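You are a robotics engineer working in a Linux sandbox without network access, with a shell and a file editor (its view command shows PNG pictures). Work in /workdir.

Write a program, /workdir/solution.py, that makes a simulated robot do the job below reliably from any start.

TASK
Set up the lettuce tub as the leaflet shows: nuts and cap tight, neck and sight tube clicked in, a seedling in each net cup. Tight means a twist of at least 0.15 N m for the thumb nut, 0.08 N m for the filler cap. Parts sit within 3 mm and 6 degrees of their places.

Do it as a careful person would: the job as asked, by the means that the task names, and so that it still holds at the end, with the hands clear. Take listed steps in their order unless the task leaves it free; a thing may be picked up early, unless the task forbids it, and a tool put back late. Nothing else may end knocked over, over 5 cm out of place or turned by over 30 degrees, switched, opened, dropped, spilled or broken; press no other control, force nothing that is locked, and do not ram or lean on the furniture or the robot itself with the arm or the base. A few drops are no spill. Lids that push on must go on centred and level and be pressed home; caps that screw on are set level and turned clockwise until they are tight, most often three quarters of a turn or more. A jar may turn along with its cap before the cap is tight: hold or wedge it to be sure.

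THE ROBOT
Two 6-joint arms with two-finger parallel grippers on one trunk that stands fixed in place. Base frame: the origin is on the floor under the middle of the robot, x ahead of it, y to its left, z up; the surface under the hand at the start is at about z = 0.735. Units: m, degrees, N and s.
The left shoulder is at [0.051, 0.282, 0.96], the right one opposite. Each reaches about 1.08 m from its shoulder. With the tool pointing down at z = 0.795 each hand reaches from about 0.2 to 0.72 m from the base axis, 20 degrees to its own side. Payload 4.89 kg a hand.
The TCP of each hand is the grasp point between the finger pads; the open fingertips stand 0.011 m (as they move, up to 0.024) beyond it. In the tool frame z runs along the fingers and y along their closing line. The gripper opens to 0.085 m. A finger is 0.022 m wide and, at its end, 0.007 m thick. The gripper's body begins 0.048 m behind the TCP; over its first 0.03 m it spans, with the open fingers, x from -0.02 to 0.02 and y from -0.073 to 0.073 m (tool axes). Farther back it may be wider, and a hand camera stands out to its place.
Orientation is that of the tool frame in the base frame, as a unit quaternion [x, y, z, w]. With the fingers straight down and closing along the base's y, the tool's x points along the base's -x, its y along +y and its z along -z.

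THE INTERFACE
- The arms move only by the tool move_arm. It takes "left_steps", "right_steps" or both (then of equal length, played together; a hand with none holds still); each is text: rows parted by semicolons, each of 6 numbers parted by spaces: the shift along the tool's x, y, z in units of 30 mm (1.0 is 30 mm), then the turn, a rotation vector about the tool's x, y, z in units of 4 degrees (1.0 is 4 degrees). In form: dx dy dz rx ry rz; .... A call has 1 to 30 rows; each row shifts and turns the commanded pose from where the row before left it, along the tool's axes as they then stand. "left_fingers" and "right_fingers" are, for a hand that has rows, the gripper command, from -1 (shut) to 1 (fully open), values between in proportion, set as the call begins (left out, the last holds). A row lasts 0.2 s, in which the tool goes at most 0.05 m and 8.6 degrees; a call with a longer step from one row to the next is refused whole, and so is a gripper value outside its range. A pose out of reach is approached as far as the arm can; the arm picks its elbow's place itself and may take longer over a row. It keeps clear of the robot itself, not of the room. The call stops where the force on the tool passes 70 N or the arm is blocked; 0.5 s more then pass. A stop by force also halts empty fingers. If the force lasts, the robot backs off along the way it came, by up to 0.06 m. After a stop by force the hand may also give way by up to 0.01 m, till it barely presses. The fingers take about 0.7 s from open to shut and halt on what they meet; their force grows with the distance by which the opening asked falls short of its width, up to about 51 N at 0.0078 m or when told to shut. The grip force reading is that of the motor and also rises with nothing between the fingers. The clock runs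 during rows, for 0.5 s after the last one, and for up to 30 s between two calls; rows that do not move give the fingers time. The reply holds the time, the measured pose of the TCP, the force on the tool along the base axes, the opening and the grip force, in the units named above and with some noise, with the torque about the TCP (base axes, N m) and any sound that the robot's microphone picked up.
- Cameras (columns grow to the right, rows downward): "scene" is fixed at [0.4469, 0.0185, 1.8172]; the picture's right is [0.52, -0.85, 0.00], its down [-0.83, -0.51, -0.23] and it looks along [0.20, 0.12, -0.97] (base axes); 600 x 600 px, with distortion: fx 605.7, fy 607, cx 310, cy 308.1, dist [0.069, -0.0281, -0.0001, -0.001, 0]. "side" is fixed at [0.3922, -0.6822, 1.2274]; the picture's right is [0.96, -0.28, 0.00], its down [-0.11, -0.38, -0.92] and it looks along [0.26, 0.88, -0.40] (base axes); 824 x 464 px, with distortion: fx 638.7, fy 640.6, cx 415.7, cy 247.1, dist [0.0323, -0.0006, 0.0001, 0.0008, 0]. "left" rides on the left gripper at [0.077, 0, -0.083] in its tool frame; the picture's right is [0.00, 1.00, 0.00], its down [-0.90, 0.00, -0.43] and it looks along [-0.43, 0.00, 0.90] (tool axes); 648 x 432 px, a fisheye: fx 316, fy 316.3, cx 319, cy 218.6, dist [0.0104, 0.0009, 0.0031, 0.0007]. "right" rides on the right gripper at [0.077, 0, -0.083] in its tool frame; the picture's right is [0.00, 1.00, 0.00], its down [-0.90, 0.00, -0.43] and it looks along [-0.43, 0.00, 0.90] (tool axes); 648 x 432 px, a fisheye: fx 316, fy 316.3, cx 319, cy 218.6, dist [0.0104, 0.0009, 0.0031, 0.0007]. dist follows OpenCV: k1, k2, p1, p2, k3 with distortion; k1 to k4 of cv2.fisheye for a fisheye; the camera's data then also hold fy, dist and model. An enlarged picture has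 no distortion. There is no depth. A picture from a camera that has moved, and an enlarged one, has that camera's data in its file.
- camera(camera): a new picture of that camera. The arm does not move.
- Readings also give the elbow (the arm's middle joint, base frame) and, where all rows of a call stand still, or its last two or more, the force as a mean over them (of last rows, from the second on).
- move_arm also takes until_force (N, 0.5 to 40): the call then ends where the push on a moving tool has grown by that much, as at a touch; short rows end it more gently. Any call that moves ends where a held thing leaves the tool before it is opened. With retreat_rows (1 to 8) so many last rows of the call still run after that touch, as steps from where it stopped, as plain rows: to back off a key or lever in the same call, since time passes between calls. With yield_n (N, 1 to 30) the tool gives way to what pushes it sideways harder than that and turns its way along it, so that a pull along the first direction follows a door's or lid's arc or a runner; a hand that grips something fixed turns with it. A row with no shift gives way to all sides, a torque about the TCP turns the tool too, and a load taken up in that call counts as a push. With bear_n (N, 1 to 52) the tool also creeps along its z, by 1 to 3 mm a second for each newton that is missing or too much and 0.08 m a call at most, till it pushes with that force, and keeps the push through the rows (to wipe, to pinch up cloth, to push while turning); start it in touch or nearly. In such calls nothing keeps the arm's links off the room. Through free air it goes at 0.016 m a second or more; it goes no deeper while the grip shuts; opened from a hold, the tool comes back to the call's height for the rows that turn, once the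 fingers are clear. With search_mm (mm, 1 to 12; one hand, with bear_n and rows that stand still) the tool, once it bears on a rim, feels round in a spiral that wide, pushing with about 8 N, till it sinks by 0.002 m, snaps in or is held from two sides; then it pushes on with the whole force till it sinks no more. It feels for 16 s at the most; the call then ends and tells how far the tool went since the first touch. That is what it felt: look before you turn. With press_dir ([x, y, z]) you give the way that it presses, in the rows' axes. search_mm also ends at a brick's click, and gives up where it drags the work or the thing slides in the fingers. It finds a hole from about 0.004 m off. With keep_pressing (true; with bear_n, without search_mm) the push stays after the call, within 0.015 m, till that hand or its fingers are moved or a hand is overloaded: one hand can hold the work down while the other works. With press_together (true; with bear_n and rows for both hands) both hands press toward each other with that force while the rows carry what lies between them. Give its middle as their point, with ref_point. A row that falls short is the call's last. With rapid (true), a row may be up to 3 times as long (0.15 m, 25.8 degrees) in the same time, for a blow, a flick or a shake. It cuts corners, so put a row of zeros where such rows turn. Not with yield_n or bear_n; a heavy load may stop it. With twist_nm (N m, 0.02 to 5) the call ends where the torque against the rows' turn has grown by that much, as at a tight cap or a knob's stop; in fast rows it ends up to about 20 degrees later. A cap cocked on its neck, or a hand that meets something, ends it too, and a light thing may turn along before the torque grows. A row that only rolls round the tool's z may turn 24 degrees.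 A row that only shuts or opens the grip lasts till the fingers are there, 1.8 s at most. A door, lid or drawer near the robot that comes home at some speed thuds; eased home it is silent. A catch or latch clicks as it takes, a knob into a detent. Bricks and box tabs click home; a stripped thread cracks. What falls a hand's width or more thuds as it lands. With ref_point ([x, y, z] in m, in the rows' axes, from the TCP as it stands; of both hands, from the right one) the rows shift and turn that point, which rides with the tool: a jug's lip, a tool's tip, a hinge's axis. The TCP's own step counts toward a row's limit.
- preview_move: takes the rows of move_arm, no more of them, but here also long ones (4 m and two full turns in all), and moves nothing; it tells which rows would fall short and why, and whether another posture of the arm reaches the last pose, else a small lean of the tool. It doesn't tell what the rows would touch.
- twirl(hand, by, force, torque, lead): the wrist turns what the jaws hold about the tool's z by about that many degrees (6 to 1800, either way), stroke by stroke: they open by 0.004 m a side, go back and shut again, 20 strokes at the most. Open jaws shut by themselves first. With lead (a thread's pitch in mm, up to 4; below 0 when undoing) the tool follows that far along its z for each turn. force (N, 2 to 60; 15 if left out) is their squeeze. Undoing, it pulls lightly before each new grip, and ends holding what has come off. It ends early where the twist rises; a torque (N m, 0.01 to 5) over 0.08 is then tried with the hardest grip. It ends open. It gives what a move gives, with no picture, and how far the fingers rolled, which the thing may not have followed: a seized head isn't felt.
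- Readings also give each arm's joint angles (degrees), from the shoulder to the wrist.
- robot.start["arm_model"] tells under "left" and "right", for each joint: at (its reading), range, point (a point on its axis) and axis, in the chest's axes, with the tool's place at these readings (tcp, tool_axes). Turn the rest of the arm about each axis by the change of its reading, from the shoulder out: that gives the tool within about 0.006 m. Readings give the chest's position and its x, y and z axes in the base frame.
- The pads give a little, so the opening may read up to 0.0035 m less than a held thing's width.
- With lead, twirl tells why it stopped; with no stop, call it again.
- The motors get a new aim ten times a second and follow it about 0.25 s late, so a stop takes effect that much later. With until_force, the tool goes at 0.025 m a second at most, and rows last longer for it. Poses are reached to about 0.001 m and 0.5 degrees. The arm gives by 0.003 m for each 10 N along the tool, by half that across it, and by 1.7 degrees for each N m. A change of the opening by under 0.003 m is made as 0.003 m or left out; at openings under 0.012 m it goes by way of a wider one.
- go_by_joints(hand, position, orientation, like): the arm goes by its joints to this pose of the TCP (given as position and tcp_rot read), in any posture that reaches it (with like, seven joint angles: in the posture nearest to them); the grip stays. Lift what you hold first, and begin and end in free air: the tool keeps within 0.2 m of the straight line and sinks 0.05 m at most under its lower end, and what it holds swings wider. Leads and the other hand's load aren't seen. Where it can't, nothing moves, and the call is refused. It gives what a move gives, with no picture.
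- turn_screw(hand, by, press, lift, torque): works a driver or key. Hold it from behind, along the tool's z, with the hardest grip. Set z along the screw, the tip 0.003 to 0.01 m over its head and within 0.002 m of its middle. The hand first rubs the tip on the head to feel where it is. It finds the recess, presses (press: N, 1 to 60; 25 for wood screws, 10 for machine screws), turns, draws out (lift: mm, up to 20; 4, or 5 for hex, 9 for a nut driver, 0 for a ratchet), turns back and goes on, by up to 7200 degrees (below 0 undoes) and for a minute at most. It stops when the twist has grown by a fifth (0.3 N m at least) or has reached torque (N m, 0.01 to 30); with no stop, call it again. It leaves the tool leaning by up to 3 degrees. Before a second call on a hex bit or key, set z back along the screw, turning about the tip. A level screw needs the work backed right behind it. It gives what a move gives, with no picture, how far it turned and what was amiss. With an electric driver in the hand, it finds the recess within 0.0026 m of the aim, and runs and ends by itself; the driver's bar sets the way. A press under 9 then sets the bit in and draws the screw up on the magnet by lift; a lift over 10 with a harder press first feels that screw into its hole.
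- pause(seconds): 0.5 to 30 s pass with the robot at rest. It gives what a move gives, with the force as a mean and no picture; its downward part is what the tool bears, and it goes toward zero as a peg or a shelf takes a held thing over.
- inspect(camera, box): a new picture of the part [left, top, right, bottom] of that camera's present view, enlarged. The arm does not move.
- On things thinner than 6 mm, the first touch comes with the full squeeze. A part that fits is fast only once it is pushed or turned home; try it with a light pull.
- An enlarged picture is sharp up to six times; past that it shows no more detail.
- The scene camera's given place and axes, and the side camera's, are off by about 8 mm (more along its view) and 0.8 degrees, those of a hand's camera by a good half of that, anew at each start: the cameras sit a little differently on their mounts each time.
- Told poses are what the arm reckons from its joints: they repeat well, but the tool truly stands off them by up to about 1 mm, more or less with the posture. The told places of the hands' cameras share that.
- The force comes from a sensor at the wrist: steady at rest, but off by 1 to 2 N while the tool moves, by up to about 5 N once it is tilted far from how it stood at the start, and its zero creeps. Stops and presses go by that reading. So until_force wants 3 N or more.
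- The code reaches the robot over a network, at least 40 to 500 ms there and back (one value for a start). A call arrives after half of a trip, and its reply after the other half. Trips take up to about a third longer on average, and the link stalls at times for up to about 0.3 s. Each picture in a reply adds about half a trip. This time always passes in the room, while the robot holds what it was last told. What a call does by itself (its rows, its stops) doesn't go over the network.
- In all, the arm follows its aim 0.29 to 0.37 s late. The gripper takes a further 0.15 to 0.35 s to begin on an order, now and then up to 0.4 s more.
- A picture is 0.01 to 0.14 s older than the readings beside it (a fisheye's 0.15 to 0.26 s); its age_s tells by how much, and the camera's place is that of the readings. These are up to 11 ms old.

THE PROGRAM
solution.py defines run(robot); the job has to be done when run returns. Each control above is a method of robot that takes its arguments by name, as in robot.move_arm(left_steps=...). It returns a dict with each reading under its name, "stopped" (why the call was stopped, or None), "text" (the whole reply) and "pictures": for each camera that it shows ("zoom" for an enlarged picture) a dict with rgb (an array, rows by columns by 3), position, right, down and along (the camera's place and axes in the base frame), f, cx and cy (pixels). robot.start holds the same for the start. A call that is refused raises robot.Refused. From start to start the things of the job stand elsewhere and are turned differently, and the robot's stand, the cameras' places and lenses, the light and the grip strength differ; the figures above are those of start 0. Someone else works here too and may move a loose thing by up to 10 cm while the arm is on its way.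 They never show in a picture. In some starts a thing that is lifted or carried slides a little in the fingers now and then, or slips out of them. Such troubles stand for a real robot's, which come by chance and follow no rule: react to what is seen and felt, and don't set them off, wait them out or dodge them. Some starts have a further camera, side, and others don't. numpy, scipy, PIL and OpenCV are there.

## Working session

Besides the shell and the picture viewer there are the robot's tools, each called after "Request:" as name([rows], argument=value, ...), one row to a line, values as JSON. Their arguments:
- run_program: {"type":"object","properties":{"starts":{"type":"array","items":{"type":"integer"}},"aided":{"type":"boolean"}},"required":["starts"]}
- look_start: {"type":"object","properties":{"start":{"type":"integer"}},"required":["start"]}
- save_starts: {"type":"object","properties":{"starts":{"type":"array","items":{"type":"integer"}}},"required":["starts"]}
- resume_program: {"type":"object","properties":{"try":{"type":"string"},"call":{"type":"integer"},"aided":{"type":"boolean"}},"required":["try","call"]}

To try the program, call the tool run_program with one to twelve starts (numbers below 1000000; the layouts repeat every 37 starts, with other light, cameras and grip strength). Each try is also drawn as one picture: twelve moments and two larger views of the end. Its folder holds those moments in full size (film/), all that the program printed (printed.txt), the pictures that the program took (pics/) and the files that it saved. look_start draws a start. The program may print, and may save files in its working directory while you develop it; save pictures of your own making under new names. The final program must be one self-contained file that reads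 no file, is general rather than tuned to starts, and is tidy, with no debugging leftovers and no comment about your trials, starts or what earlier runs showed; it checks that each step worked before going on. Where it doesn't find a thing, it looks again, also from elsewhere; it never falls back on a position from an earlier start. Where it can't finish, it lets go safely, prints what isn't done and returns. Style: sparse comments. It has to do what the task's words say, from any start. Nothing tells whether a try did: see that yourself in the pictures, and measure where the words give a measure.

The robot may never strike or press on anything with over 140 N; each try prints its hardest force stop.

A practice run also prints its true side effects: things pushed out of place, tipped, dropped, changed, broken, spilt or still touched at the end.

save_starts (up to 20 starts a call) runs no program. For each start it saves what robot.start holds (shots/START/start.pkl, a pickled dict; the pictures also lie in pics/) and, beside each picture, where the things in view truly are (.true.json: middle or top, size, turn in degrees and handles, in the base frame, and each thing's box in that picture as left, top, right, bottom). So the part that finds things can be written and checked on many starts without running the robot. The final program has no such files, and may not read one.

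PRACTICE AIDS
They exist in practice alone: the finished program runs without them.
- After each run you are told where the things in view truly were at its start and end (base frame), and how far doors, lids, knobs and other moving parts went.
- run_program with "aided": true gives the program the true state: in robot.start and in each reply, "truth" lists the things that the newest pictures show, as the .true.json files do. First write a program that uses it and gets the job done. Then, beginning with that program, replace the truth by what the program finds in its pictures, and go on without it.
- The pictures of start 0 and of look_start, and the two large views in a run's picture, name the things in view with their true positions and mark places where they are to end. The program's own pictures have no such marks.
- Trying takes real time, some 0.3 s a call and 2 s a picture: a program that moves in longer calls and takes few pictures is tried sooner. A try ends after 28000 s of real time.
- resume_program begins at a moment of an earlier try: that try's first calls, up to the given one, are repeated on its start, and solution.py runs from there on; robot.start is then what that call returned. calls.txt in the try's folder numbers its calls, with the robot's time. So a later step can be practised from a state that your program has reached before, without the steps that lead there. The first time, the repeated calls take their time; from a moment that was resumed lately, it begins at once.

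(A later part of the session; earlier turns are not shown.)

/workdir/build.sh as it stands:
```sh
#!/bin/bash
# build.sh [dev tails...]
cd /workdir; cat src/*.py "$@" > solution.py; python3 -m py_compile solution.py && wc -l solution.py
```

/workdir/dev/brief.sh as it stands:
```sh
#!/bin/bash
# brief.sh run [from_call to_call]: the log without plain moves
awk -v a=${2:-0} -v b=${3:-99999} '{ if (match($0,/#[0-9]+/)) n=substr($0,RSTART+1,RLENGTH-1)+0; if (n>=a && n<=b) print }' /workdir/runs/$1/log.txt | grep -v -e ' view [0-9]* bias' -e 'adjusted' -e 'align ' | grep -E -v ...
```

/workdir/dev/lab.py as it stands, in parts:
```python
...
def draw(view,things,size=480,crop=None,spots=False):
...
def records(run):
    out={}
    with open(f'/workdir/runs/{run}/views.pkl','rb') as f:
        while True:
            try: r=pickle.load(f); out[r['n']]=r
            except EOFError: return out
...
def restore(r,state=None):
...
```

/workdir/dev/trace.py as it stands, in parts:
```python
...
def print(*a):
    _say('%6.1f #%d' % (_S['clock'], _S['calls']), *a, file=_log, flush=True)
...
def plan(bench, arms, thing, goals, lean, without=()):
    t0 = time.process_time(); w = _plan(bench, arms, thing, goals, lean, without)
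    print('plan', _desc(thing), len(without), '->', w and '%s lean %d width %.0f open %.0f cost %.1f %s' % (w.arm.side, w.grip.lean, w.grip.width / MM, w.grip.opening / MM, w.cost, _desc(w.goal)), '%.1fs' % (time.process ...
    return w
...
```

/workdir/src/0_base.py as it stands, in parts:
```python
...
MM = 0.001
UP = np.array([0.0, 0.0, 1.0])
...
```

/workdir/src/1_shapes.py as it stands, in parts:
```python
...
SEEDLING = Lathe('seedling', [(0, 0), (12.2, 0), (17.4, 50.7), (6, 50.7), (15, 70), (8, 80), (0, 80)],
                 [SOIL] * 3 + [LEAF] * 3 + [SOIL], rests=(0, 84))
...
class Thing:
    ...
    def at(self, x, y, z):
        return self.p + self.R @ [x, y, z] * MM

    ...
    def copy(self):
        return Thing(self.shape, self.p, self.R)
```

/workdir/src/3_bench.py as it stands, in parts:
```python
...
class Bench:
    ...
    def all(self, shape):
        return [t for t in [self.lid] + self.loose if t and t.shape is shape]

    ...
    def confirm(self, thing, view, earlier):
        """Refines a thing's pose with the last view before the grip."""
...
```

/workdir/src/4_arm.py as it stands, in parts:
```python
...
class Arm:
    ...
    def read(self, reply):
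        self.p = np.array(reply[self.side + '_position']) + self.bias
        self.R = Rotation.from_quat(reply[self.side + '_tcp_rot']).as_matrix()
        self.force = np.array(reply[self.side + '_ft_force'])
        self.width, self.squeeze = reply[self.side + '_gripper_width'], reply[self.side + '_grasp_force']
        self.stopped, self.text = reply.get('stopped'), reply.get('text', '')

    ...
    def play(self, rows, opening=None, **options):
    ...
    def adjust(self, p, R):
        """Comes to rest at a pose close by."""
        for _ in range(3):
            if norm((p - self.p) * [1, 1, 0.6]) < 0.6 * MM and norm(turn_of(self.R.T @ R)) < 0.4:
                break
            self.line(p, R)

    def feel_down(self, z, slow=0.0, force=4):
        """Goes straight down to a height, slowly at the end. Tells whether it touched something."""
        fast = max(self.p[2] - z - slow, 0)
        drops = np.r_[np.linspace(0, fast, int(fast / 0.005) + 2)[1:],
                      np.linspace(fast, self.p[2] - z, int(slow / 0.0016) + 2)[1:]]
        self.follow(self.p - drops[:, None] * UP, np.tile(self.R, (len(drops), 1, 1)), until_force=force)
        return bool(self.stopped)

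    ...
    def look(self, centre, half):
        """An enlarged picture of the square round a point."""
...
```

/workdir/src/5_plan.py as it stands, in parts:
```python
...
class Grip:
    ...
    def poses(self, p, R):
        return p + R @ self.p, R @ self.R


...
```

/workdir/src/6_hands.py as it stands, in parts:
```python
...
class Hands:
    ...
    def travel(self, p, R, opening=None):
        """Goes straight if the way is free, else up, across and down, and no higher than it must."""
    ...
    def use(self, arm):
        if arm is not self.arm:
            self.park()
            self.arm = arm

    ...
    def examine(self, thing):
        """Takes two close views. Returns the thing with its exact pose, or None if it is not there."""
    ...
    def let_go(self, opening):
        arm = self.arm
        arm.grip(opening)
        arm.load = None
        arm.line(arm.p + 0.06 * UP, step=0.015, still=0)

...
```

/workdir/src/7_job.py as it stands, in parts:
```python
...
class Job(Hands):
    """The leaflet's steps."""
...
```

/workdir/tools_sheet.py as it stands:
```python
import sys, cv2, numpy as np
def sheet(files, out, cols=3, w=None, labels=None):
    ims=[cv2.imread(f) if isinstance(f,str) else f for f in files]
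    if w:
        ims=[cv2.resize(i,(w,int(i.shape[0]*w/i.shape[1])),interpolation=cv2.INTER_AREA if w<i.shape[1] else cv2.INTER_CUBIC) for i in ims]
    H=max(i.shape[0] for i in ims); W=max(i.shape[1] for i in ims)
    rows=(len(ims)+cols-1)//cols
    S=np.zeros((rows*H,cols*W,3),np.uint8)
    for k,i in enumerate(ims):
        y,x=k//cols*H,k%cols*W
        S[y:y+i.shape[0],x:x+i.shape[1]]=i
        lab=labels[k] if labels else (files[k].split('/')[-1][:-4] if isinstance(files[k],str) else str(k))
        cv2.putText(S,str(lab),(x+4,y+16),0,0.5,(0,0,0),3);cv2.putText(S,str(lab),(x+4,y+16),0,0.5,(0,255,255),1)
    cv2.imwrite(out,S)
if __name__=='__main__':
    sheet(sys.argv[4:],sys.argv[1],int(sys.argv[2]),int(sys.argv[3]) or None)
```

```bash
cd /workdir && grep -h -o -E '#[0-9]+ (move|twir).*heard: [a-z, ]*' runs/014_start[123]/log.txt | sed -e 's/stopped in row.*heard/ heard/' | cut -c1-200; W=260 dev/brief.sh 014_start3 137 212
```

```text
#221 move l 8 {'bear_n': 50} [ -49.4 -100.8   37.9] F [-2.  2. 34.] w16.7 g50.6  heard: snap
#241 move r 8 {'bear_n': 50} [ 54.  -99.7  33.4] F [-9. -5. 50.] w25.6 g50.7  heard: snap
#264 move r 8 {'bear_n': 8, 'search_mm': 3} [ 53.4 -97.1  44.3] F [ 0. -1.  0.] w34.4 g27.3  heard: pop
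#265 twir r 1 {'by': 1800, 'force': 20, 'torque': 0.13, 'lead': 2} [ 51.3 -98.6  39.5] F [-1. -0.  0.] w50.7 g0.2  heard: snap fingers rolled
#191 move r 8 {'bear_n': 50} [ -52.3 -100.    54.7] F [-9. -7. 48.] w17.3 g37.7  heard: snap
#211 move r 8 {'bear_n': 50} [ 54.6 -99.2  33.1] F [-10.  -6.  49.] w26.0 g37.8  heard: snap
#137 move l 1 {fingers: -0.09} [ -0.4 -127.3 33.8] F [-0. 0. 0.] w39.4 g0.1 
585.9 #142 examine tube@[ 186. -272.7 -59.8] t94 s0.85 -> tube@[ 185.4 -273.9 -59.3] t94 s0.91 [43, 44]
585.9 #142 plan tube@[ 185.4 -273.9 -59.3] t94 s0.91 0 -> left lean -90 width 18 open 31 cost 4.6 tube@[-236.9 -60.1 -67.6] t93 s0.00 0.5s
#143 move l 16 {fingers: -0.27} [ 196.1 -242.2 13.1] F [-0. -0. 0.] w30.9 g0.1 
591.9 #144 confirm tube@[ 185.4 -273.9 -59.3] t93 s0.96 [-0.11 0.05 0.33] shows 1.00
#147 move l 16 {until_force: 5} [ 195.8 -242.5 -41.6] F [-0. 0. 0.] w30.9 g0.1 
#148 move l 1 {fingers: -1.0} [ 195.8 -242.6 -41.5] F [0. 0. 0.] w16.7 g40.0 
609.5 #151 load tube@[-237.1 -62.2 -39.9] t93 s0.77 [-0.43 0.11 0.85] [-0.02 -0.29 0.03] shows 0.88 view 46
#152 move l 14 {until_force: 3} [-205.5 -70.4 -49.1] F [ 0. -0. 0.] w16.7 g39.6 TOUCH r11
#153 move l 1 {fingers: -0.27} [-205.6 -70.4 -49.1] F [0. 0. 0.] w31.6 g0.1 
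621.3 #158 examine tube@[-237.4 -62.2 -66.7] t93 s1.00 -> tube@[-237.7 -61.9 -67.7] t92 s0.86 [47, 48]
621.3 #158 plan tube@[-237.7 -61.9 -67.7] t92 s0.86 0 -> left lean -90 width 18 open 31 cost 4.0 tube@[-236.9 119.9 -67.6] t93 s0.00 0.7s
#159 move l 6 {fingers: -0.27} [-205.2 -71.4 4.5] F [ 0. -0. 1.] w31.6 g0.1 
624.7 #160 confirm tube@[-237.7 -62. -67. ] t93 s0.86 [0.08 0. 0.37] shows 1.00
#164 move l 16 {until_force: 5} [-205.3 -70.6 -50. ] F [ 0. -1. 0.] w31.6 g0.1 
#167 move l 1 {fingers: -1.0} [-205.6 -71. -49.8] F [ 0. -0. 0.] w16.7 g39.9 
642.4 #170 load tube@[-236.9 119.8 -38. ] t92 s0.78 [ 0.17 0.06 -0.22] [-0.12 -0.46 -0.02] shows 0.88 view 50
#171 move l 14 {until_force: 3} [-204.7 128.3 -49.7] F [ 0. -0. 1.] w16.7 g40.2 TOUCH r11
#172 move l 1 {fingers: -0.27} [-204.6 128.4 -49.7] F [ 0. -0. -0.] w31.6 g0.1 
654.2 #177 examine tube@[-236.6 119.7 -67.3] t93 s1.00 -> tube@[-236.9 119.6 -66.4] t93 s0.83 [51, 52]
654.2 #177 plan tube@[-236.9 119.6 -66.4] t93 s0.83 0 -> left lean -57 width 18 open 24 cost 7.9 tube@[-205. -60. -80.] t0 s0.00 0.2s
#178 move l 7 {fingers: -0.44} [-180.8 138.4 5.4] F [ 1. -3. -0.] w24.1 g0.1 
657.3 #179 confirm tube@[-236.4 119.3 -67. ] t93 s0.69 [ 0.45 -0.08 -0.67] shows 0.88
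#180 move l 17 {until_force: 5} [-181. 138.8 -51.1] F [ 1. -2. 1.] w24.1 g0.2 
#182 move l 1 {fingers: -1.0} [-180.4 138. -51.1] F [ 1. -2. 0.] w17.7 g39.9 
#184 move l 19 [-206.8 13.7 7.9] F [-3. 1. -1.] w17.7 g39.4 left hand out of reach, approached as far as the arm can: row 14 (row 14: the arm would meet the robots body; short by 0.014 m and 10.0 degrees)
670.4 #184 Trying again: the hand did not arrive: None.
682.1 #191 examine tube@[-211.9 -5.1 -79. ] t0 s0.87 -> tube@[-211.8 -5.2 -79. ] t0 s0.89 [55, 56]
682.1 #191 plan tube@[-211.8 -5.2 -79. ] t0 s0.89 0 -> left lean 0 width 18 open 31 cost 1.8 tube@[-52. -99.8 0.9] t0 s0.00 0.2s
#192 move l 14 {fingers: -0.27} [-211. -5.1 31.3] F [ 0. -0. 0.] w31.3 g0.1 
686.7 #193 confirm tube@[-212.2 -5.1 -79. ] t0 s0.86 [-0.46 0.11 0. ] shows 1.00
#194 move l 16 {until_force: 5} [-210.9 -5.1 -23.9] F [-0. -0. 0.] w31.3 g0.0 
#198 move l 1 {fingers: -1.0} [-212.5 -6. -23.9] F [-0. 0. 0.] w17.3 g40.1 
702.7 #201 load tube@[ -48. -101. 40.4] t8 s0.53 [ 0.49 -0.06 2.72] [-0.01 -8.12 0.12] shows 0.79 view 58
702.7 #201 drift [-1.24 0.24 -0.02]
#205 move l 10 {until_force: 4} [-52.8 -99.6 65.6] F [ 0. -0. 0.] w17.3 g40.0 
#206 move l 10 {until_force: 4} [-52.9 -99.3 59.7] F [ 0. -0. 1.] w17.3 g39.7 TOUCH r8
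#207 move l 8 {bear_n: 50} [-52.3 -99.9 58.9] F [-11. 4. 50.] w17.3 g39.8 
#208 move l 1 {fingers: -0.27} [-51.4 -99.6 59.1] F [-0. -0. 0.] w30.9 g0.0 
719.1 #209 Trying again: the sight tube did not click.
#210 move l 1 {fingers: -0.08} [-52.1 -99.4 97.8] F [-0. 0. 0.] w38.8 g0.1 
```

```bash
cd /workdir && W=200 dev/brief.sh 014_start1 266 516 | grep -v -e 'until_force: [45]} .*g[0-9.]* $' | grep -v -e ' plan cup' -e 'confirm cup' -e 'examine cup' -e 'load cup' | head -120
```

```text
#266 twir r 1 {by: 1800, force: 20, torque: 0.13, lead: 2} [ 50.8 -98.3 38.6] F [-0. -1. -0.] w50.7 g0.0 the twist at the wrist rose to the torque asked for fingers rolled: 128.0 strokes: 3 stopped: t
#267 move r 1 {fingers: 0.12} [ 50.7 -98.3 38.6] F [-0. -1. -0.] w47.7 g0.1 
992.2 #273 Trying again: there is no free way for the hand.
#282 move l 5 {fingers: 0.46} [ 2.2 -215.4 44.6] F [-0. 0. 1.] w62.3 g0.1 
#285 move l 1 {fingers: 0.07} [ 2.2 -215.2 -10.2] F [-0. 0. 1.] w48.1 g10.4 
1022.6 #288 drift [-0.17 0.6 -0.01]
#291 move l 17 {until_force: 4} [46.8 89.3 30.9] F [-0. 0. 1.] w48.1 g11.0 TOUCH r17
#292 move l 1 {fingers: 0.46} [46.8 89.2 31. ] F [-0. 0. 1.] w62.3 g0.1 
#298 move l 7 {fingers: 0.46} [ -28.2 -319.9 45.1] F [-1. 0. 1.] w62.3 g0.1 
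#303 move l 1 {fingers: 0.07} [ -28.3 -320.2 -10.5] F [-1. 0. 1.] w48.5 g11.8 
1061.0 #306 drift [ 0.22 0.56 -0. ]
#314 move l 17 {until_force: 4} [44.4 24.2 30.7] F [-1. 0. 2.] w48.5 g12.0 TOUCH r17
#315 move l 1 {fingers: 0.46} [44.4 24.2 30.7] F [-0. 0. 1.] w61.6 g0.0 
#322 move r 6 {fingers: 0.46} [ 85.6 -300.8 47.7] F [-0. -0. -1.] w62.3 g0.1 
#328 move r 1 {fingers: 0.07} [ 85.9 -301.5 -7.7] F [-0. -0. -0.] w46.7 g6.5 
1112.4 #331 drift [ 0.74 -0.73 -0.02]
#336 move r 1 {fingers: 0.46} [ 43.1 -37.3 31.9] F [ 0. -0. -0.] w62.3 g0.0 
#342 move r 10 {fingers: 0.46} [ 92.2 -194.8 44. ] F [-0. -1. -1.] w62.3 g0.1 
#345 move r 1 {fingers: 0.07} [ 91.7 -194.2 -11.5] F [ 0. -0. 1.] w48.8 g13.1 
1148.7 #348 drift [ 0.52 -0.9 -0. ]
#352 move r 1 {fingers: 0.46} [-47.3 87.5 29.5] F [ 0. -1. -1.] w61.9 g0.0 
#358 move r 6 {fingers: 0.46} [ 168.9 -230.4 43.4] F [ 0. 0. -1.] w61.9 g0.0 
#363 move r 1 {fingers: 0.07} [ 168.8 -230.8 -11.1] F [ 0. -0. -1.] w48.5 g10.0 
1186.4 #366 drift [ 0.14 -1.04 -0.01]
#374 move r 17 {until_force: 4} [-48. 29.5 31.6] F [ 1. -0. -0.] w48.8 g10.2 TOUCH r17
#375 move r 1 {fingers: 0.46} [-48. 29.5 31.6] F [ 0. -0. -1.] w61.9 g0.1 
#381 move r 7 {fingers: 0.46} [-274.9 -228.9 37.2] F [ 0. -0. -0.] w61.9 g0.1 
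#384 move r 1 {fingers: 0.07} [-274.9 -228.9 -17.3] F [ 1. -0. 0.] w48.8 g10.6 
1228.7 #387 drift [ 1.02 -0.35 0.01]
#395 move r 17 {until_force: 4} [-45.5 -34.1 32.4] F [ 0. -1. 0.] w48.8 g9.9 TOUCH r16
#396 move r 1 {fingers: 0.46} [-45.5 -34.1 32.5] F [ 0. -1. -1.] w61.9 g0.1 
1260.0 #402 examine seedling@[168.8 -34. -71.9] t0 s0.87 -> seedling@[170. -33.4 -71.9] t0 s0.72 [95, 96]
1260.0 #402 plan seedling@[170. -33.4 -71.9] t0 s0.72 0 -> left lean -10 width 35 open 48 cost 2.8 seedling@[ 46.6 88.9 -20.8] t0 s0.00 0.3s
#403 move l 9 {fingers: 0.13} [168.8 -30.5 47.8] F [-0. 0. 1.] w48.5 g0.0 
1264.1 #404 confirm seedling@[170.3 -33.7 -71.9] t0 s0.81 [ 0.3 -0.3 -0. ] shows 1.00
#410 move l 1 {fingers: -0.24} [169.3 -31. -7.4] F [-0. 0. 1.] w32.9 g0.5 
#411 move l 1 {fingers: -0.31} [169.3 -31. -7.2] F [-0. 0. 1.] w30.4 g1.6 
1284.5 #414 load seedling@[51.3 89.8 27.5] t3 s0.74 [-5.86 -0.34 4.59] [-0. 3.57 -0.17] shows 0.85 view 98
1284.5 #414 drift [-1.55 0.48 -0. ]
#419 move l 1 {fingers: 0.13} [42.5 90. 42.9] F [-1. 0. 1.] w48.1 g0.1 
1303.1 #424 examine seedling@[168.7 36.7 -72.1] t0 s0.84 -> seedling@[168.7 36.7 -72.1] t0 s0.84 [99, 100]
1303.1 #424 plan seedling@[168.7 36.7 -72.1] t0 s0.84 0 -> left lean -10 width 35 open 48 cost 2.6 seedling@[ 46. 26.9 -20.8] t0 s0.00 0.3s
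#425 move l 4 {fingers: 0.13} [167.8 39.5 46.7] F [-0. 0. 1.] w48.1 g0.1 
1306.0 #426 confirm seedling@[169.4 36.2 -72.1] t0 s0.62 [ 0.69 -0.45 -0. ] shows 1.00
#431 move l 1 {fingers: -0.24} [168.2 38.5 -7.3] F [-1. -0. 1.] w31.2 g1.6 
#432 move l 1 {fingers: -0.31} [168.3 38.5 -7.7] F [-1. -0. 1.] w29.6 g0.6 stopped in row 1 (left hand): the held thing left the tool; the commanded pose is now the measured one
1319.7 #432 Trying again: the grip missed the seedling.
#433 move l 1 {fingers: -0.12} [168.3 38.5 -7.7] F [-0. -0. 0.] w37.6 g0.0 
1330.9 #440 examine seedling@[ 170.2 -102.8 -71.7] t0 s0.81 -> seedling@[ 170.2 -102.8 -71.7] t0 s0.81 [103, 104]
1330.9 #440 plan seedling@[ 170.2 -102.8 -71.7] t0 s0.81 0 -> left lean -20 width 35 open 48 cost 3.5 seedling@[ 46. 26.9 -20.8] t0 s0.00 0.2s
#441 move l 4 {fingers: 0.13} [165.8 -97.5 50.4] F [0. 0. 1.] w48.5 g0.1 
1333.6 #442 confirm seedling@[ 171.3 -103.8 -71.7] t0 s0.86 [ 1.03 -1.01 -0. ] shows 1.00
#449 move l 1 {fingers: -0.24} [166.4 -98.7 -4.8] F [ 0. -0. 1.] w32.5 g0.8 
#450 move l 1 {fingers: -0.31} [166.5 -98.4 -5.1] F [1. 1. 0.] w30.4 g2.1 
1355.8 #453 load seedling@[47.7 25.6 30.9] t2 s0.66 [-1.81 -1.62 0.94] [ 0.44 1.97 -0.21] shows 0.85 view 106
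1355.8 #453 drift [-1.07 0.37 -0. ]
#462 move l 1 {fingers: 0.13} [39.6 23.1 46.3] F [-1. 0. 1.] w48.1 g0.1 
1380.5 #467 examine seedling@[164.2 106.5 -72.3] t0 s0.71 -> seedling@[168.4 107. -72.3] t0 s0.80 [107, 108]
1380.5 #467 plan seedling@[168.4 107. -72.3] t0 s0.80 0 -> left lean 0 width 35 open 48 cost 2.1 seedling@[ 45.4 -35.1 -20.8] t0 s0.00 0.4s
#468 move l 4 {fingers: 0.13} [169. 107.3 46.6] F [-1. -0. 1.] w48.1 g0.0 
1383.4 #469 confirm seedling@[168.5 106. -72.3] t0 s0.83 [ 0.1 -1.06 -0. ] shows 1.00
#477 move l 1 {fingers: -0.24} [168.3 106.7 -7.4] F [-1. -0. 2.] w31.2 g1.8 
#478 move l 1 {fingers: -0.31} [168.1 106.6 -7.5] F [-1. -0. 2.] w32.5 g10.0 stopped in row 1 (left hand): the held thing left the tool; the commanded pose is now the measured one
#479 move l 4 [168.1 106.6 17.4] F [-0. -0. 0.] w30.0 g0.0 stopped in row 4 (left hand): the held thing left the tool; the commanded pose is now the measured one
1402.5 #479 Trying again: the seedling did not come up: stopped in row 4 (left hand): the held thing left the tool; the commanded pose is now the measured one.
#480 move l 1 {fingers: -0.11} [168.1 106.6 17.4] F [-0. -0. 0.] w38.0 g0.1 
1414.0 #487 examine seedling@[167.5 108.3 -72.3] t0 s0.80 -> seedling@[168.8 107.4 -72.3] t0 s0.82 [111, 112]
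1414.0 #487 plan seedling@[168.8 107.4 -72.3] t0 s0.82 0 -> left lean 0 width 35 open 48 cost 2.1 seedling@[ 45.4 -35.1 -20.8] t0 s0.00 0.4s
#488 move l 4 {fingers: 0.13} [168.6 108. 47.2] F [-0. -0. 1.] w48.1 g0.1 
1417.0 #489 confirm seedling@[168.6 107.4 -72.3] t0 s0.76 [-0.18 0.02 -0. ] shows 1.00
#495 move l 1 {fingers: -0.24} [169.1 107.2 -8.1] F [-1. 0. 0.] w33.3 g0.1 
#496 move l 1 {fingers: -0.31} [169.1 107.2 -8.1] F [-1. -0. 1.] w30.0 g0.1 
1431.4 #496 Trying again: the grip missed the seedling.
#497 move l 1 {fingers: -0.11} [169.1 107.2 -8.1] F [-0. -0. 1.] w38.0 g0.0 
1443.1 #504 examine seedling@[168.6 107.4 -72.3] t0 s0.76 -> seedling@[168.5 107.2 -72.3] t0 s0.82 [115, 116]
1443.1 #504 plan seedling@[168.5 107.2 -72.3] t0 s0.82 0 -> left lean 0 width 35 open 48 cost 2.2 seedling@[ 45.4 -35.1 -20.8] t0 s0.00 0.4s
#505 move l 10 {fingers: 0.13} [169. 107.8 46.9] F [-1. -0. 1.] w48.1 g0.0 
1447.3 #506 confirm seedling@[169.9 107.3 -72.3] t0 s0.82 [ 1.37 0.09 -0. ] shows 1.00
#511 move l 1 {fingers: -0.24} [170.3 107.8 -7.4] F [-1. -0. 1.] w34.0 g3.4 stopped in row 1 (left hand): the held thing left the tool; the commanded pose is now the measured one
1460.7 #512 Trying again: there is no free way for the hand.
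1465.8 #515 Not done: the seedling is not in place.
1471.4 #516 end: real 1808 s, cpu 46 s
```

View /workdir/runs/014_start1/film.png

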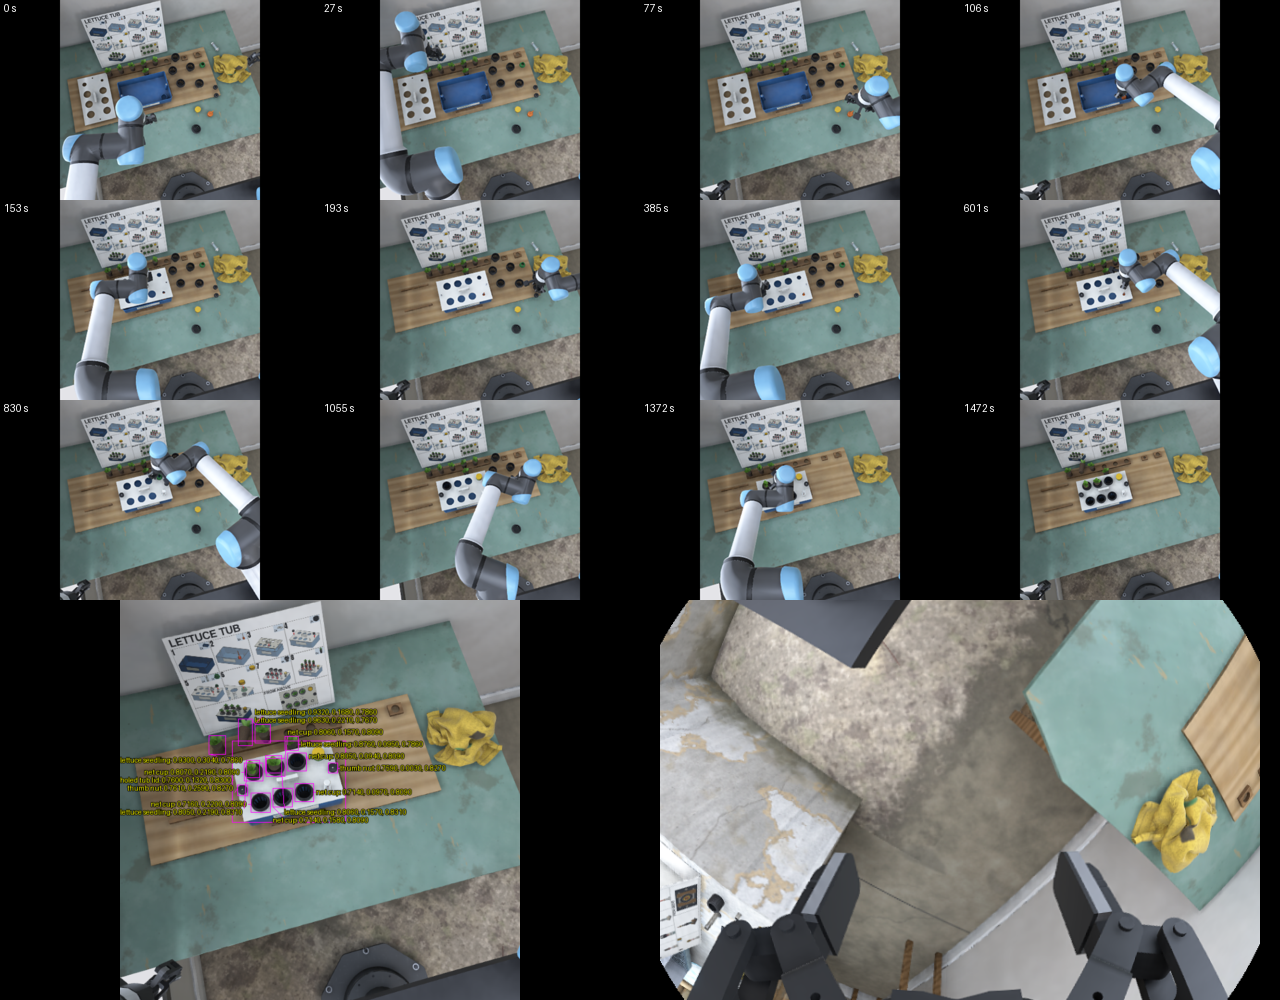

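```bash
cd /workdir; W=170 dev/brief.sh 014_start2 380 549 | grep -e 'fingers: -0.[23]' -e 'plan seed' -e Trying -e 'load seed'; ls exp; grep -il seed exp/*
```

```text
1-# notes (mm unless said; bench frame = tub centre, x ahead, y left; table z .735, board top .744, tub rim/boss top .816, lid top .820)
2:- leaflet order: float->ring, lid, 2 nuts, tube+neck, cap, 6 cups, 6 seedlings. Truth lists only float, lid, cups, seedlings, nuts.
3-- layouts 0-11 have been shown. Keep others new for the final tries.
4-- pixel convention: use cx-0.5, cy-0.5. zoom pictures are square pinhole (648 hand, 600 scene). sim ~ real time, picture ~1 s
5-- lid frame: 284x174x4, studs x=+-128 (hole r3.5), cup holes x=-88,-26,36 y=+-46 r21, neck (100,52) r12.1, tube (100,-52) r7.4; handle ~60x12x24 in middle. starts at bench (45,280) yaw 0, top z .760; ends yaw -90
--
1284.4 #417 plan seedling@[168.6 107.5 -72.7] t0 s0.81 0 -> left lean 0 width 35 open 48 cost 1.6 seedling@[ 47.6 86.3 -21. ] t1 s0.00 0.6s
#422 move l 1 {fingers: -0.24} [168.3 106.8 -8.8] F [-0. 0. -0.] w32.9 g0.0 stopped in row 1 (left hand): the held thing left the tool; the commanded pose is now the meas
#423 move l 1 {fingers: -0.31} [168.3 106.8 -8.3] F [0. 0. 1.] w29.3 g3.1 
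1305.2 #426 load seedling@[51.2 87.3 31.4] t2 s0.73 [-4.38 0.22 -1.57] [-0.4 1.38 0.08] shows 0.94 view 98
1322.2 #435 plan seedling@[170.4 -32.9 -71.3] t0 s0.78 0 -> left lean 0 width 35 open 48 cost 1.7 seedling@[ 46.9 24.3 -20.9] t1 s0.00 0.7s
#443 move l 1 {fingers: -0.24} [170.4 -32.3 -6.9] F [-0. 0. -0.] w32.9 g0.4 
#444 move l 1 {fingers: -0.31} [170.4 -32.3 -7.4] F [-0. 0. -0.] w29.6 g0.1 stopped in row 1 (left hand): the held thing left the tool; the commanded pose is now the meas
1339.7 #444 Trying again: the grip missed the seedling.
1351.3 #452 plan seedling@[ 171.3 -102.9 -70.6] t0 s0.78 0 -> left lean 0 width 35 open 48 cost 1.8 seedling@[ 46.9 24.3 -20.9] t1 s0.00 0.8s
#458 move l 1 {fingers: -0.24} [ 171.5 -102.7 -5.9] F [-0. -0. 2.] w34.4 g5.2 
1370.0 #461 load seedling@[50.3 20.5 30.8] t2 s0.80 [-6.84 -0.23 -0.92] [-0.11 2.62 0.07] shows 1.00 view 106
1390.0 #472 plan seedling@[170. 37.6 -72. ] t0 s0.78 0 -> left lean 0 width 35 open 48 cost 1.6 seedling@[ 46.2 -37.7 -20.8] t1 s0.00 0.6s
#477 move l 1 {fingers: -0.24} [169.4 37.1 -7.4] F [-0. 1. 0.] w33.3 g1.9 
#478 move l 1 {fingers: -0.31} [169.3 37.2 -8.1] F [ 0. 0. -0.] w29.6 g0.1 stopped in row 1 (left hand): the held thing left the tool; the commanded pose is now the measu
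1404.1 #478 Trying again: the grip missed the seedling.
1415.7 #486 plan seedling@[ 171.9 -172.1 -69.9] t0 s0.78 0 -> right lean 0 width 35 open 48 cost 2.0 seedling@[ 46.2 -37.7 -20.8] t1 s0.00 0.7s
#494 move r 1 {fingers: -0.24} [ 173.6 -169.9 -5.3] F [ 1. -0. 2.] w33.6 g3.0 
1442.0 #497 load seedling@[ 47.4 -36. 31.1] t2 s0.81 [-4.13 0.28 -0.75] [0.2 2.35 0.09] shows 0.96 view 114
1466.0 #508 plan seedling@[171.6 -32.4 -71.3] t0 s0.77 0 -> left lean 0 width 35 open 48 cost 1.6 seedling@[-44.4 87.4 -21. ] t1 s0.00 0.7s
#513 move l 1 {fingers: -0.24} [171.7 -33.1 -6.6] F [-0. 0. 0.] w32.5 g0.1 
#514 move l 1 {fingers: -0.31} [171.7 -33.1 -6.6] F [-0. 0. 1.] w29.6 g0.6 
1479.6 #514 Trying again: the grip missed the seedling.
1491.0 #522 plan seedling@[167.3 177.3 -73.4] t0 s0.82 0 -> left lean 0 width 35 open 48 cost 1.4 seedling@[-44.4 87.4 -21. ] t1 s0.00 0.5s
#528 move l 1 {fingers: -0.24} [168.1 177.5 -9.4] F [-0. 0. 0.] w32.9 g0.9 
#529 move l 1 {fingers: -0.31} [167.7 177.2 -9.8] F [0. 0. 0.] w29.6 g0.0 stopped in row 1 (left hand): the held thing left the tool; the commanded pose is now the measur
1505.8 #529 Trying again: the grip missed the seedling.
1517.0 #537 plan seedling@[167.6 177. -73.3] t0 s0.82 0 -> left lean 0 width 35 open 48 cost 1.4 seedling@[-44.4 87.4 -21. ] t1 s0.00 0.5s
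#543 move l 1 {fingers: -0.24} [167.8 178.4 -9. ] F [-0. 1. 0.] w32.9 g0.0 
#544 move l 1 {fingers: -0.31} [167.8 178.4 -9. ] F [0. 0. 0.] w30.0 g0.3 
1531.3 #544 Trying again: the grip missed the seedling.
cal1.py
cal2.py
e1.py
e2.py
e3.py
e4.py
e5.py
lib0.py
m1.py
m2.py
m3.py
m4.py
off.py
q.py
sor0.py
vis0.py
exp/e2.py
exp/e5.py
exp/m1.py
```

```bash
cd /workdir && grep -n 'view [0-9]* bias' runs/014_start2/log.txt | awk '{print $2,$4}' | tail -34 | tr '\n' ' '; cat > tmp/t.py <<'EOF'
exec(open('dev/lab.py').read())
R=records('014_start2'); ims=[]
for n in (97,98,101,105,106,109,114,117):
    v,B=restore(R[n]); ims.append(draw(v,[],400))
sheet(ims,'tmp/a.png',4)
EOF
python3 tmp/t.py; grep -n -i seed exp/e5.py | head; ls runs
```

```text
#402 93 #407 94 #415 95 #417 96 #419 97 #426 98 #433 99 #435 100 #437 101 #448 102 #450 103 #452 104 #454 105 #461 106 #470 107 #472 108 #474 109 #482 110 #484 111 #486 112 #489 113 #497 114 #506 115 #508 116 #510 117 #518 118 #520 119 #522 120 #524 121 #533 122 #535 123 #537 124 #539 125 #548 126 36:        L.by([0,0,0.11]); L.pic('seed',2.5,at=L.p+[0,0,-0.03]); L.show('up')
002_start0
003_start0
004_start3
005_start0
006_start0
007_start0
008_start0
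009_start0
010_start0
010_start1
010_start2
010_start3
011_start0
011_start1
011_start10
011_start11
011_start2
011_start3
011_start4
011_start5
011_start6
011_start7
011_start8
011_start9
012_start0
012_start6
013_start0
013_start6
014_start0
014_start1
014_start2
014_start3
```

View /workdir/tmp/a.png

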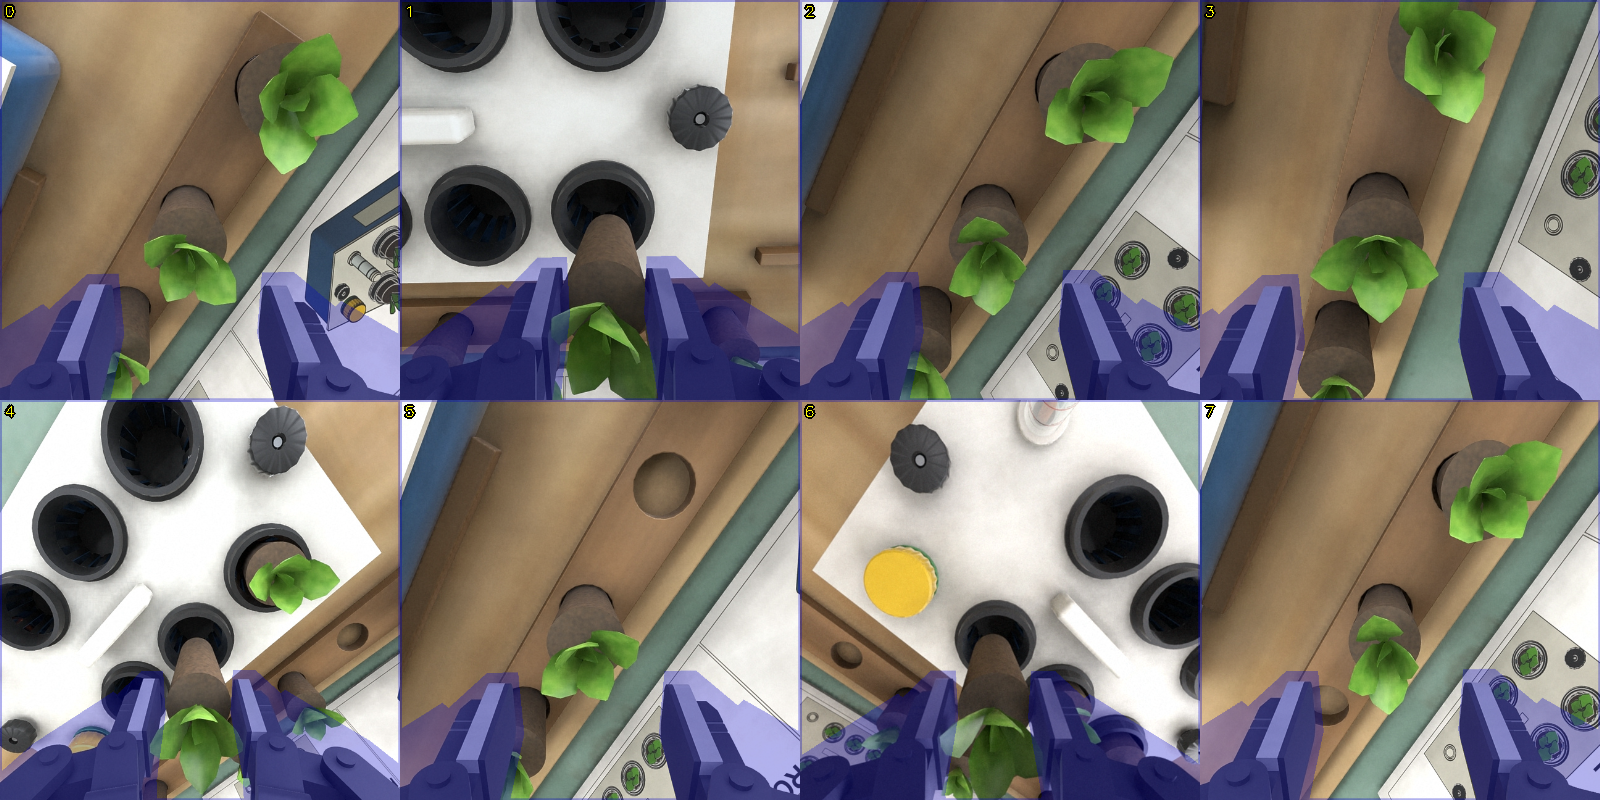

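```bash
cd /workdir && cat exp/e5.py | cut -c1-220 | sed -n 20,60p; grep -i -E 'grip|seed|ask' runs/009_start0/printed.txt | tail -20 | cut -c1-200
```

```text
    over(R,xy,0.838+0.0025+0.023+0.012,60)
    R.by([0,0,-0.03],until_force=4); R.show('touch')
    for k in range(2):
        st['r']=robot.twirl(hand='right',by=1080,force=20,torque=0.13,lead=2.5); R.show('twirl')
        if st['r']['stopped']: break
    leave(R,0.05); R.go([0.36,-0.55,1.1],down(0)); print('real',time.time()-T0)
    for (cx,cy),hole in (((0.7457,-0.0708),(0.7065,0.1935)),((0.7318,0.0263),(0.7065,0.2555))):
        z=0.744+0.038+tipz(0.047)
        L.go([cx-0.02,cy,0.92],down(-30),fingers=0.06/0.0425-1); L.go([cx,cy,z+0.02],down(-30)); L.go([cx,cy,z],down(-30),until_force=5); L.show('down')
        for w in (0.049,0.0455,0.042) if cy<0 else (0.045,): L.grip(w); L.show('ask %g'%w)
        L.by([0,0,0.1]); L.pic('cup',2.5,at=L.p+[0,0,-0.03])
        L.go([*hole,0.9],down(0)); L.go([*hole,0.86],down(0)); L.by([0,0,-0.025],until_force=4); L.show('touch'); leave(L,0.053)
    for (cx,cy),hole,ws in (((0.8138,0.0165),(0.7065,0.1935),(0.037,0.0338,0.0305,0.027,0.0)),((0.7929,0.1899),(0.7065,0.2555),(0.033,))):
        z=0.744+0.05-0.010+tipz(0.034)
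        L.go([L.p[0],L.p[1],0.95]); L.go([cx-0.01,cy,0.9],down(-90),fingers=0.055/0.0425-1); L.go([cx,cy,z+0.04],down(-90)); L.go([cx,cy,z],down(-90),until_force=5); L.show('down')
        for w in ws: L.grip(w); L.show('ask %g'%w)
        L.by([0,0,0.11]); L.pic('seed',2.5,at=L.p+[0,0,-0.03]); L.show('up')
        L.go([*hole,0.92],down(0)); L.go([*hole,0.87],down(0)); L.by([0,0,-0.025],until_force=4); L.show('touch'); leave(L,0.048)
    print('real',time.time()-T0)
    Rg=down(81.8,45); z=Rg[:,2]; P=np.array([0.7816,-0.0543,0.7531])-0.0254*z
    L.go([0.7,0.1,0.98],down(40)); L.go(P-0.06*z+[0,0,0.08],Rg,fingers=0.032/0.0425-1); L.go(P-0.04*z,Rg); L.go(P-0.04*z,Rg); L.pic('tube',3,at=P+0.02*z)
    L.go(P,Rg,until_force=6); L.show('down'); L.grip(0); L.show('grip'); L.by([0,0,0.15]); L.pic('tube',3,at=L.p+0.02*z)
    Rp=down(0,-45); z=Rp[:,2]; P=np.array([0.6083,0.1296,0.82+0.043])-0.0254*z
    L.go([0.6,0.1,0.97],down(0)); L.go(P+[0,0,0.06],Rp); L.go(P+[0,0,0.01],Rp); L.go(P+[0,0,0.01],Rp); L.pic('tube',3,at=L.p+0.03*z); L.show('over')
    L.by([0,0,-0.025],until_force=4); L.show('touch'); print(P)
    d=(Rp.T@[0,0,-1]).tolist()
    L.play([Z6]*3,bear_n=50,search_mm=3,press_dir=d); L.show('search')
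    L.pic('tube',3,at=L.p+0.03*z); L.grip(0.035); L.by(-0.06*z); L.pic('tube',3,at=L.p+0.09*z)
    print('real',time.time()-T0)
    dump()
grip right t 90.8 [ 0.4304 -0.0881  0.7608] F [ 0.  -0.2  0.7] T [0.04 0.   0.  ] w 0.0348 gf 50.4 None []
twirl right t 197.0 [0.7118 0.1301 0.8527] F [ 0.  -0.3  0.3] T [ 0.08 -0.01  0.  ] w 0.0521 gf 0.1 the twist at the wrist rose to the torque asked for ['fingers rolled: 127.0', 'strokes: 3', 'stopped
ask 0.049 left t 215.4 [ 0.7453 -0.0712  0.8033] F [-0.3 -0.4  0.1] T [ 0.04 -0.03  0.01] w 0.0497 gf 2.2 None []
ask 0.0455 left t 216.7 [ 0.7453 -0.0712  0.8035] F [ 0.  -0.2  0.6] T [0.03 0.01 0.01] w 0.0483 gf 14.9 None []
ask 0.042 left t 218.8 [ 0.7453 -0.0712  0.8036] F [-0.2 -0.3  0.5] T [ 0.03 -0.01  0.  ] w 0.0475 gf 25.8 None []
ask 0.045 left t 235.4 [0.7321 0.0263 0.8037] F [0.  0.  0.5] T [-0.04  0.01  0.  ] w 0.0483 gf 16.3 None []
ask 0.037 left t 254.7 [0.8143 0.0167 0.808 ] F [ 0.  -0.1  0. ] T [0.   0.01 0.01] w 0.0367 gf 0.0 None []
ask 0.0338 left t 256.5 [0.8143 0.0167 0.8081] F [-0.1 -0.4  0.1] T [0.05 0.01 0.  ] w 0.034 gf 0.0 None []
ask 0.0305 left t 257.7 [0.8143 0.0167 0.8084] F [ 0.2 -0.1  0.8] T [0.01 0.05 0.01] w 0.0308 gf 2.1 None []
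ask 0.027 left t 259.2 [0.8143 0.0168 0.8086] F [-0.3 -0.1  2.7] T [0.02 0.06 0.01] w 0.0284 gf 5.3 None []
ask 0 left t 260.6 [0.8143 0.0167 0.8091] F [-0.3 -0.1  2.7] T [0.01 0.06 0.01] w 0.0132 gf 43.6 None []
ask 0.033 left t 282.6 [0.7926 0.1891 0.8079] F [0.  0.2 1.7] T [-0.06  0.02  0.01] w 0.0348 gf 3.6 None []
grip left t 304.9 [ 0.7841 -0.0362  0.7705] F [-2.   0.4  1.3] T [ 0.05 -0.18  0.22] w 0.0173 gf 50.8 None []
```

```bash
cd /workdir && cat > dev/x_seed.py <<'EOF'
def _assemble(self):
    bench = self.bench
    seeds = sorted(bench.all(SEEDLING), key=lambda t: -t.p[1])
    for k, t in enumerate(seeds[:6]):
        try:
            thing = self.examine(t)
            if not thing or thing.tilt > 1: continue
            way = plan(bench, self.arms, thing, [thing.copy()], 10)
            if not way: continue
            arm, grip = way.arm, way.grip
            self.use(arm)
            p, R = grip.poses(thing.p, thing.R)
            self.travel(p + 0.055 * UP, R, grip.opening)
            bench.confirm(thing, arm.look(thing.middle, 0.06), self.views)
            p, R = grip.poses(thing.p, thing.R)
            arm.adjust(p * [1, 1, 0] + arm.p * UP, R); arm.feel_down(p[2], 6 * MM, 5); arm.adjust(p, R)
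            out = []
            for ask in np.arange(36.0, 24, -0.7):
                arm.grip((ask + 5) * MM); arm.grip(ask * MM); a = (arm.width / MM, arm.squeeze, '!' if arm.stopped else '')
                arm.play(np.zeros((3, 6)))
                out.append('%.1f:%.1f/%.1f%s>%.1f/%.1f%s' % (ask, *a, arm.width / MM, arm.squeeze, '!' if arm.stopped else ''))
                if arm.squeeze > (2, 3, 4, 6, 8, 11)[k]: break
            print('SEED', k, np.round(thing.p, 3).tolist(), 'yaw %.0f' % np.degrees(np.arctan2(R[1, 1], R[0, 1])), 'lean', grip.lean, *out)
            arm.look(thing.at(0, 0, 45), 0.04)
            self.let_go(grip.opening)
        except Trouble as e:
            print('SEED trouble', e); self.let_go(0.05)
Job.assemble = _assemble
EOF
./build.sh dev/trace.py dev/x_seed.py
```

```text
1469 solution.py
```

Request:
run_program(starts=[2,3])

```text
start 2: the program ran to its end; ended at 597 s after 363 calls; force stops 0; side effects: lt plant2 broken; lt plant4 broken; lt plant5 broken; picture: runs/015_start2/film.png
truly, at the start (base frame, m): level float middle [0.448, -0.235, 0.783], turned 2.0 degrees; holed tub lid middle [0.705, 0.41, 0.77], turned 0.0 degrees; net cup middle [0.639, -0.085, 0.767], turned 99.0 degrees; lettuce seedling middle [0.83, 0.304, 0.786], turned -90.0 degrees; net cup middle [0.495, -0.089, 0.758], turned -99.0 degrees; lettuce seedling middle [0.831, 0.234, 0.786], turned -23.0 degrees; net cup middle [0.668, -0.214, 0.767], turned -15.0 degrees; lettuce seedling middle [0.831, 0.166, 0.786], turned 44.0 degrees; net cup middle [0.745, -0.085, 0.767], turned -90.0 degrees; lettuce seedling middle [0.83, 0.096, 0.786], turned 111.0 degrees; net cup middle [0.911, -0.152, 0.756], turned -104.0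 degrees; lettuce seedling middle [0.829, 0.025, 0.786], turned 178.0 degrees; net cup middle [0.745, -0.255, 0.767], turned -90.0 degrees; lettuce seedling middle [0.829, -0.046, 0.786], turned -115.0 degrees; thumb nut middle [0.433, -0.096, 0.742], turned -9.0 degrees; thumb nut middle [0.593, -0.228, 0.751], turned 134.0 degrees
truly, at the end (base frame, m): level float middle [0.448, -0.235, 0.783], turned 2.0 degrees; holed tub lid middle [0.705, 0.41, 0.77], turned 0.0 degrees; net cup middle [0.639, -0.085, 0.767], turned 99.0 degrees; lettuce seedling middle [0.83, 0.304, 0.786], turned -90.0 degrees; net cup middle [0.495, -0.089, 0.758], turned -99.0 degrees; lettuce seedling middle [0.832, 0.233, 0.786], turned -40.0 degrees; net cup middle [0.668, -0.214, 0.767], turned -15.0 degrees; lettuce seedling middle [0.831, 0.168, 0.786], turned 54.0 degrees; net cup middle [0.745, -0.085, 0.767], turned -90.0 degrees; lettuce seedling middle [0.829, 0.095, 0.786], turned 105.0 degrees; net cup middle [0.911, -0.152, 0.756], turned -104.0 degrees; lettuce seedling middle [0.825, 0.026, 0.786], turned 147.0 degrees; net cup middle [0.745, -0.255, 0.767], turned -90.0 degrees; lettuce seedling middle [0.829, -0.046, 0.786], turned -115.0 degrees; thumb nut middle [0.433, -0.096, 0.742], turned -9.0 degrees; thumb nut middle [0.593, -0.228, 0.751], turned 134.0 degrees

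start 3: the program ran to its end; ended at 584 s after 377 calls; force stops 0; side effects: lt plant2 broken; lt plant3 broken; lt plant4 broken; picture: runs/015_start3/film.png
truly, at the start (base frame, m): level float middle [0.356, -0.01, 0.783], turned 4.0 degrees; holed tub lid middle [0.655, 0.51, 0.77], turned 0.0 degrees; net cup middle [0.592, -0.033, 0.767], turned 160.0 degrees; lettuce seedling middle [0.78, 0.404, 0.786], turned -90.0 degrees; net cup middle [0.422, -0.013, 0.758], turned -166.0 degrees; lettuce seedling middle [0.781, 0.334, 0.786], turned -23.0 degrees; net cup middle [0.651, -0.157, 0.767], turned 45.0 degrees; lettuce seedling middle [0.781, 0.266, 0.786], turned 44.0 degrees; net cup middle [0.684, 0.026, 0.767], turned -72.0 degrees; lettuce seedling middle [0.78, 0.196, 0.786], turned 111.0 degrees; net cup middle [0.723, -0.06, 0.767], turned 96.0 degrees; lettuce seedling middle [0.779, 0.125, 0.786], turned 178.0 degrees; net cup middle [0.739, -0.168, 0.767], turned -122.0 degrees; lettuce seedling middle [0.78, 0.054, 0.786], turned -115.0 degrees; thumb nut middle [0.555, -0.118, 0.751], turned 118.0 degrees; thumb nut middle [0.507, 0.011, 0.751], turned -109.0 degrees
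truly, at the end (base frame, m): level float middle [0.356, -0.01, 0.783], turned 4.0 degrees; holed tub lid middle [0.655, 0.51, 0.77], turned 0.0 degrees; net cup middle [0.592, -0.033, 0.767], turned 160.0 degrees; lettuce seedling middle [0.78, 0.403, 0.786], turned -98.0 degrees; net cup middle [0.422, -0.013, 0.758], turned -166.0 degrees; lettuce seedling middle [0.781, 0.335, 0.786], turned -27.0 degrees; net cup middle [0.651, -0.157, 0.767], turned 45.0 degrees; lettuce seedling middle [0.783, 0.267, 0.786], turned 50.0 degrees; net cup middle [0.684, 0.026, 0.767], turned -72.0 degrees; lettuce seedling middle [0.78, 0.196, 0.786], turned 110.0 degrees; net cup middle [0.723, -0.06, 0.767], turned 96.0 degrees; lettuce seedling middle [0.776, 0.126, 0.786], turned 139.0 degrees; net cup middle [0.739, -0.168, 0.767], turned -122.0 degrees; lettuce seedling middle [0.78, 0.054, 0.786], turned -115.0 degrees; thumb nut middle [0.555, -0.118, 0.751], turned 118.0 degrees; thumb nut middle [0.507, 0.011, 0.751], turned -109.0 degrees
```

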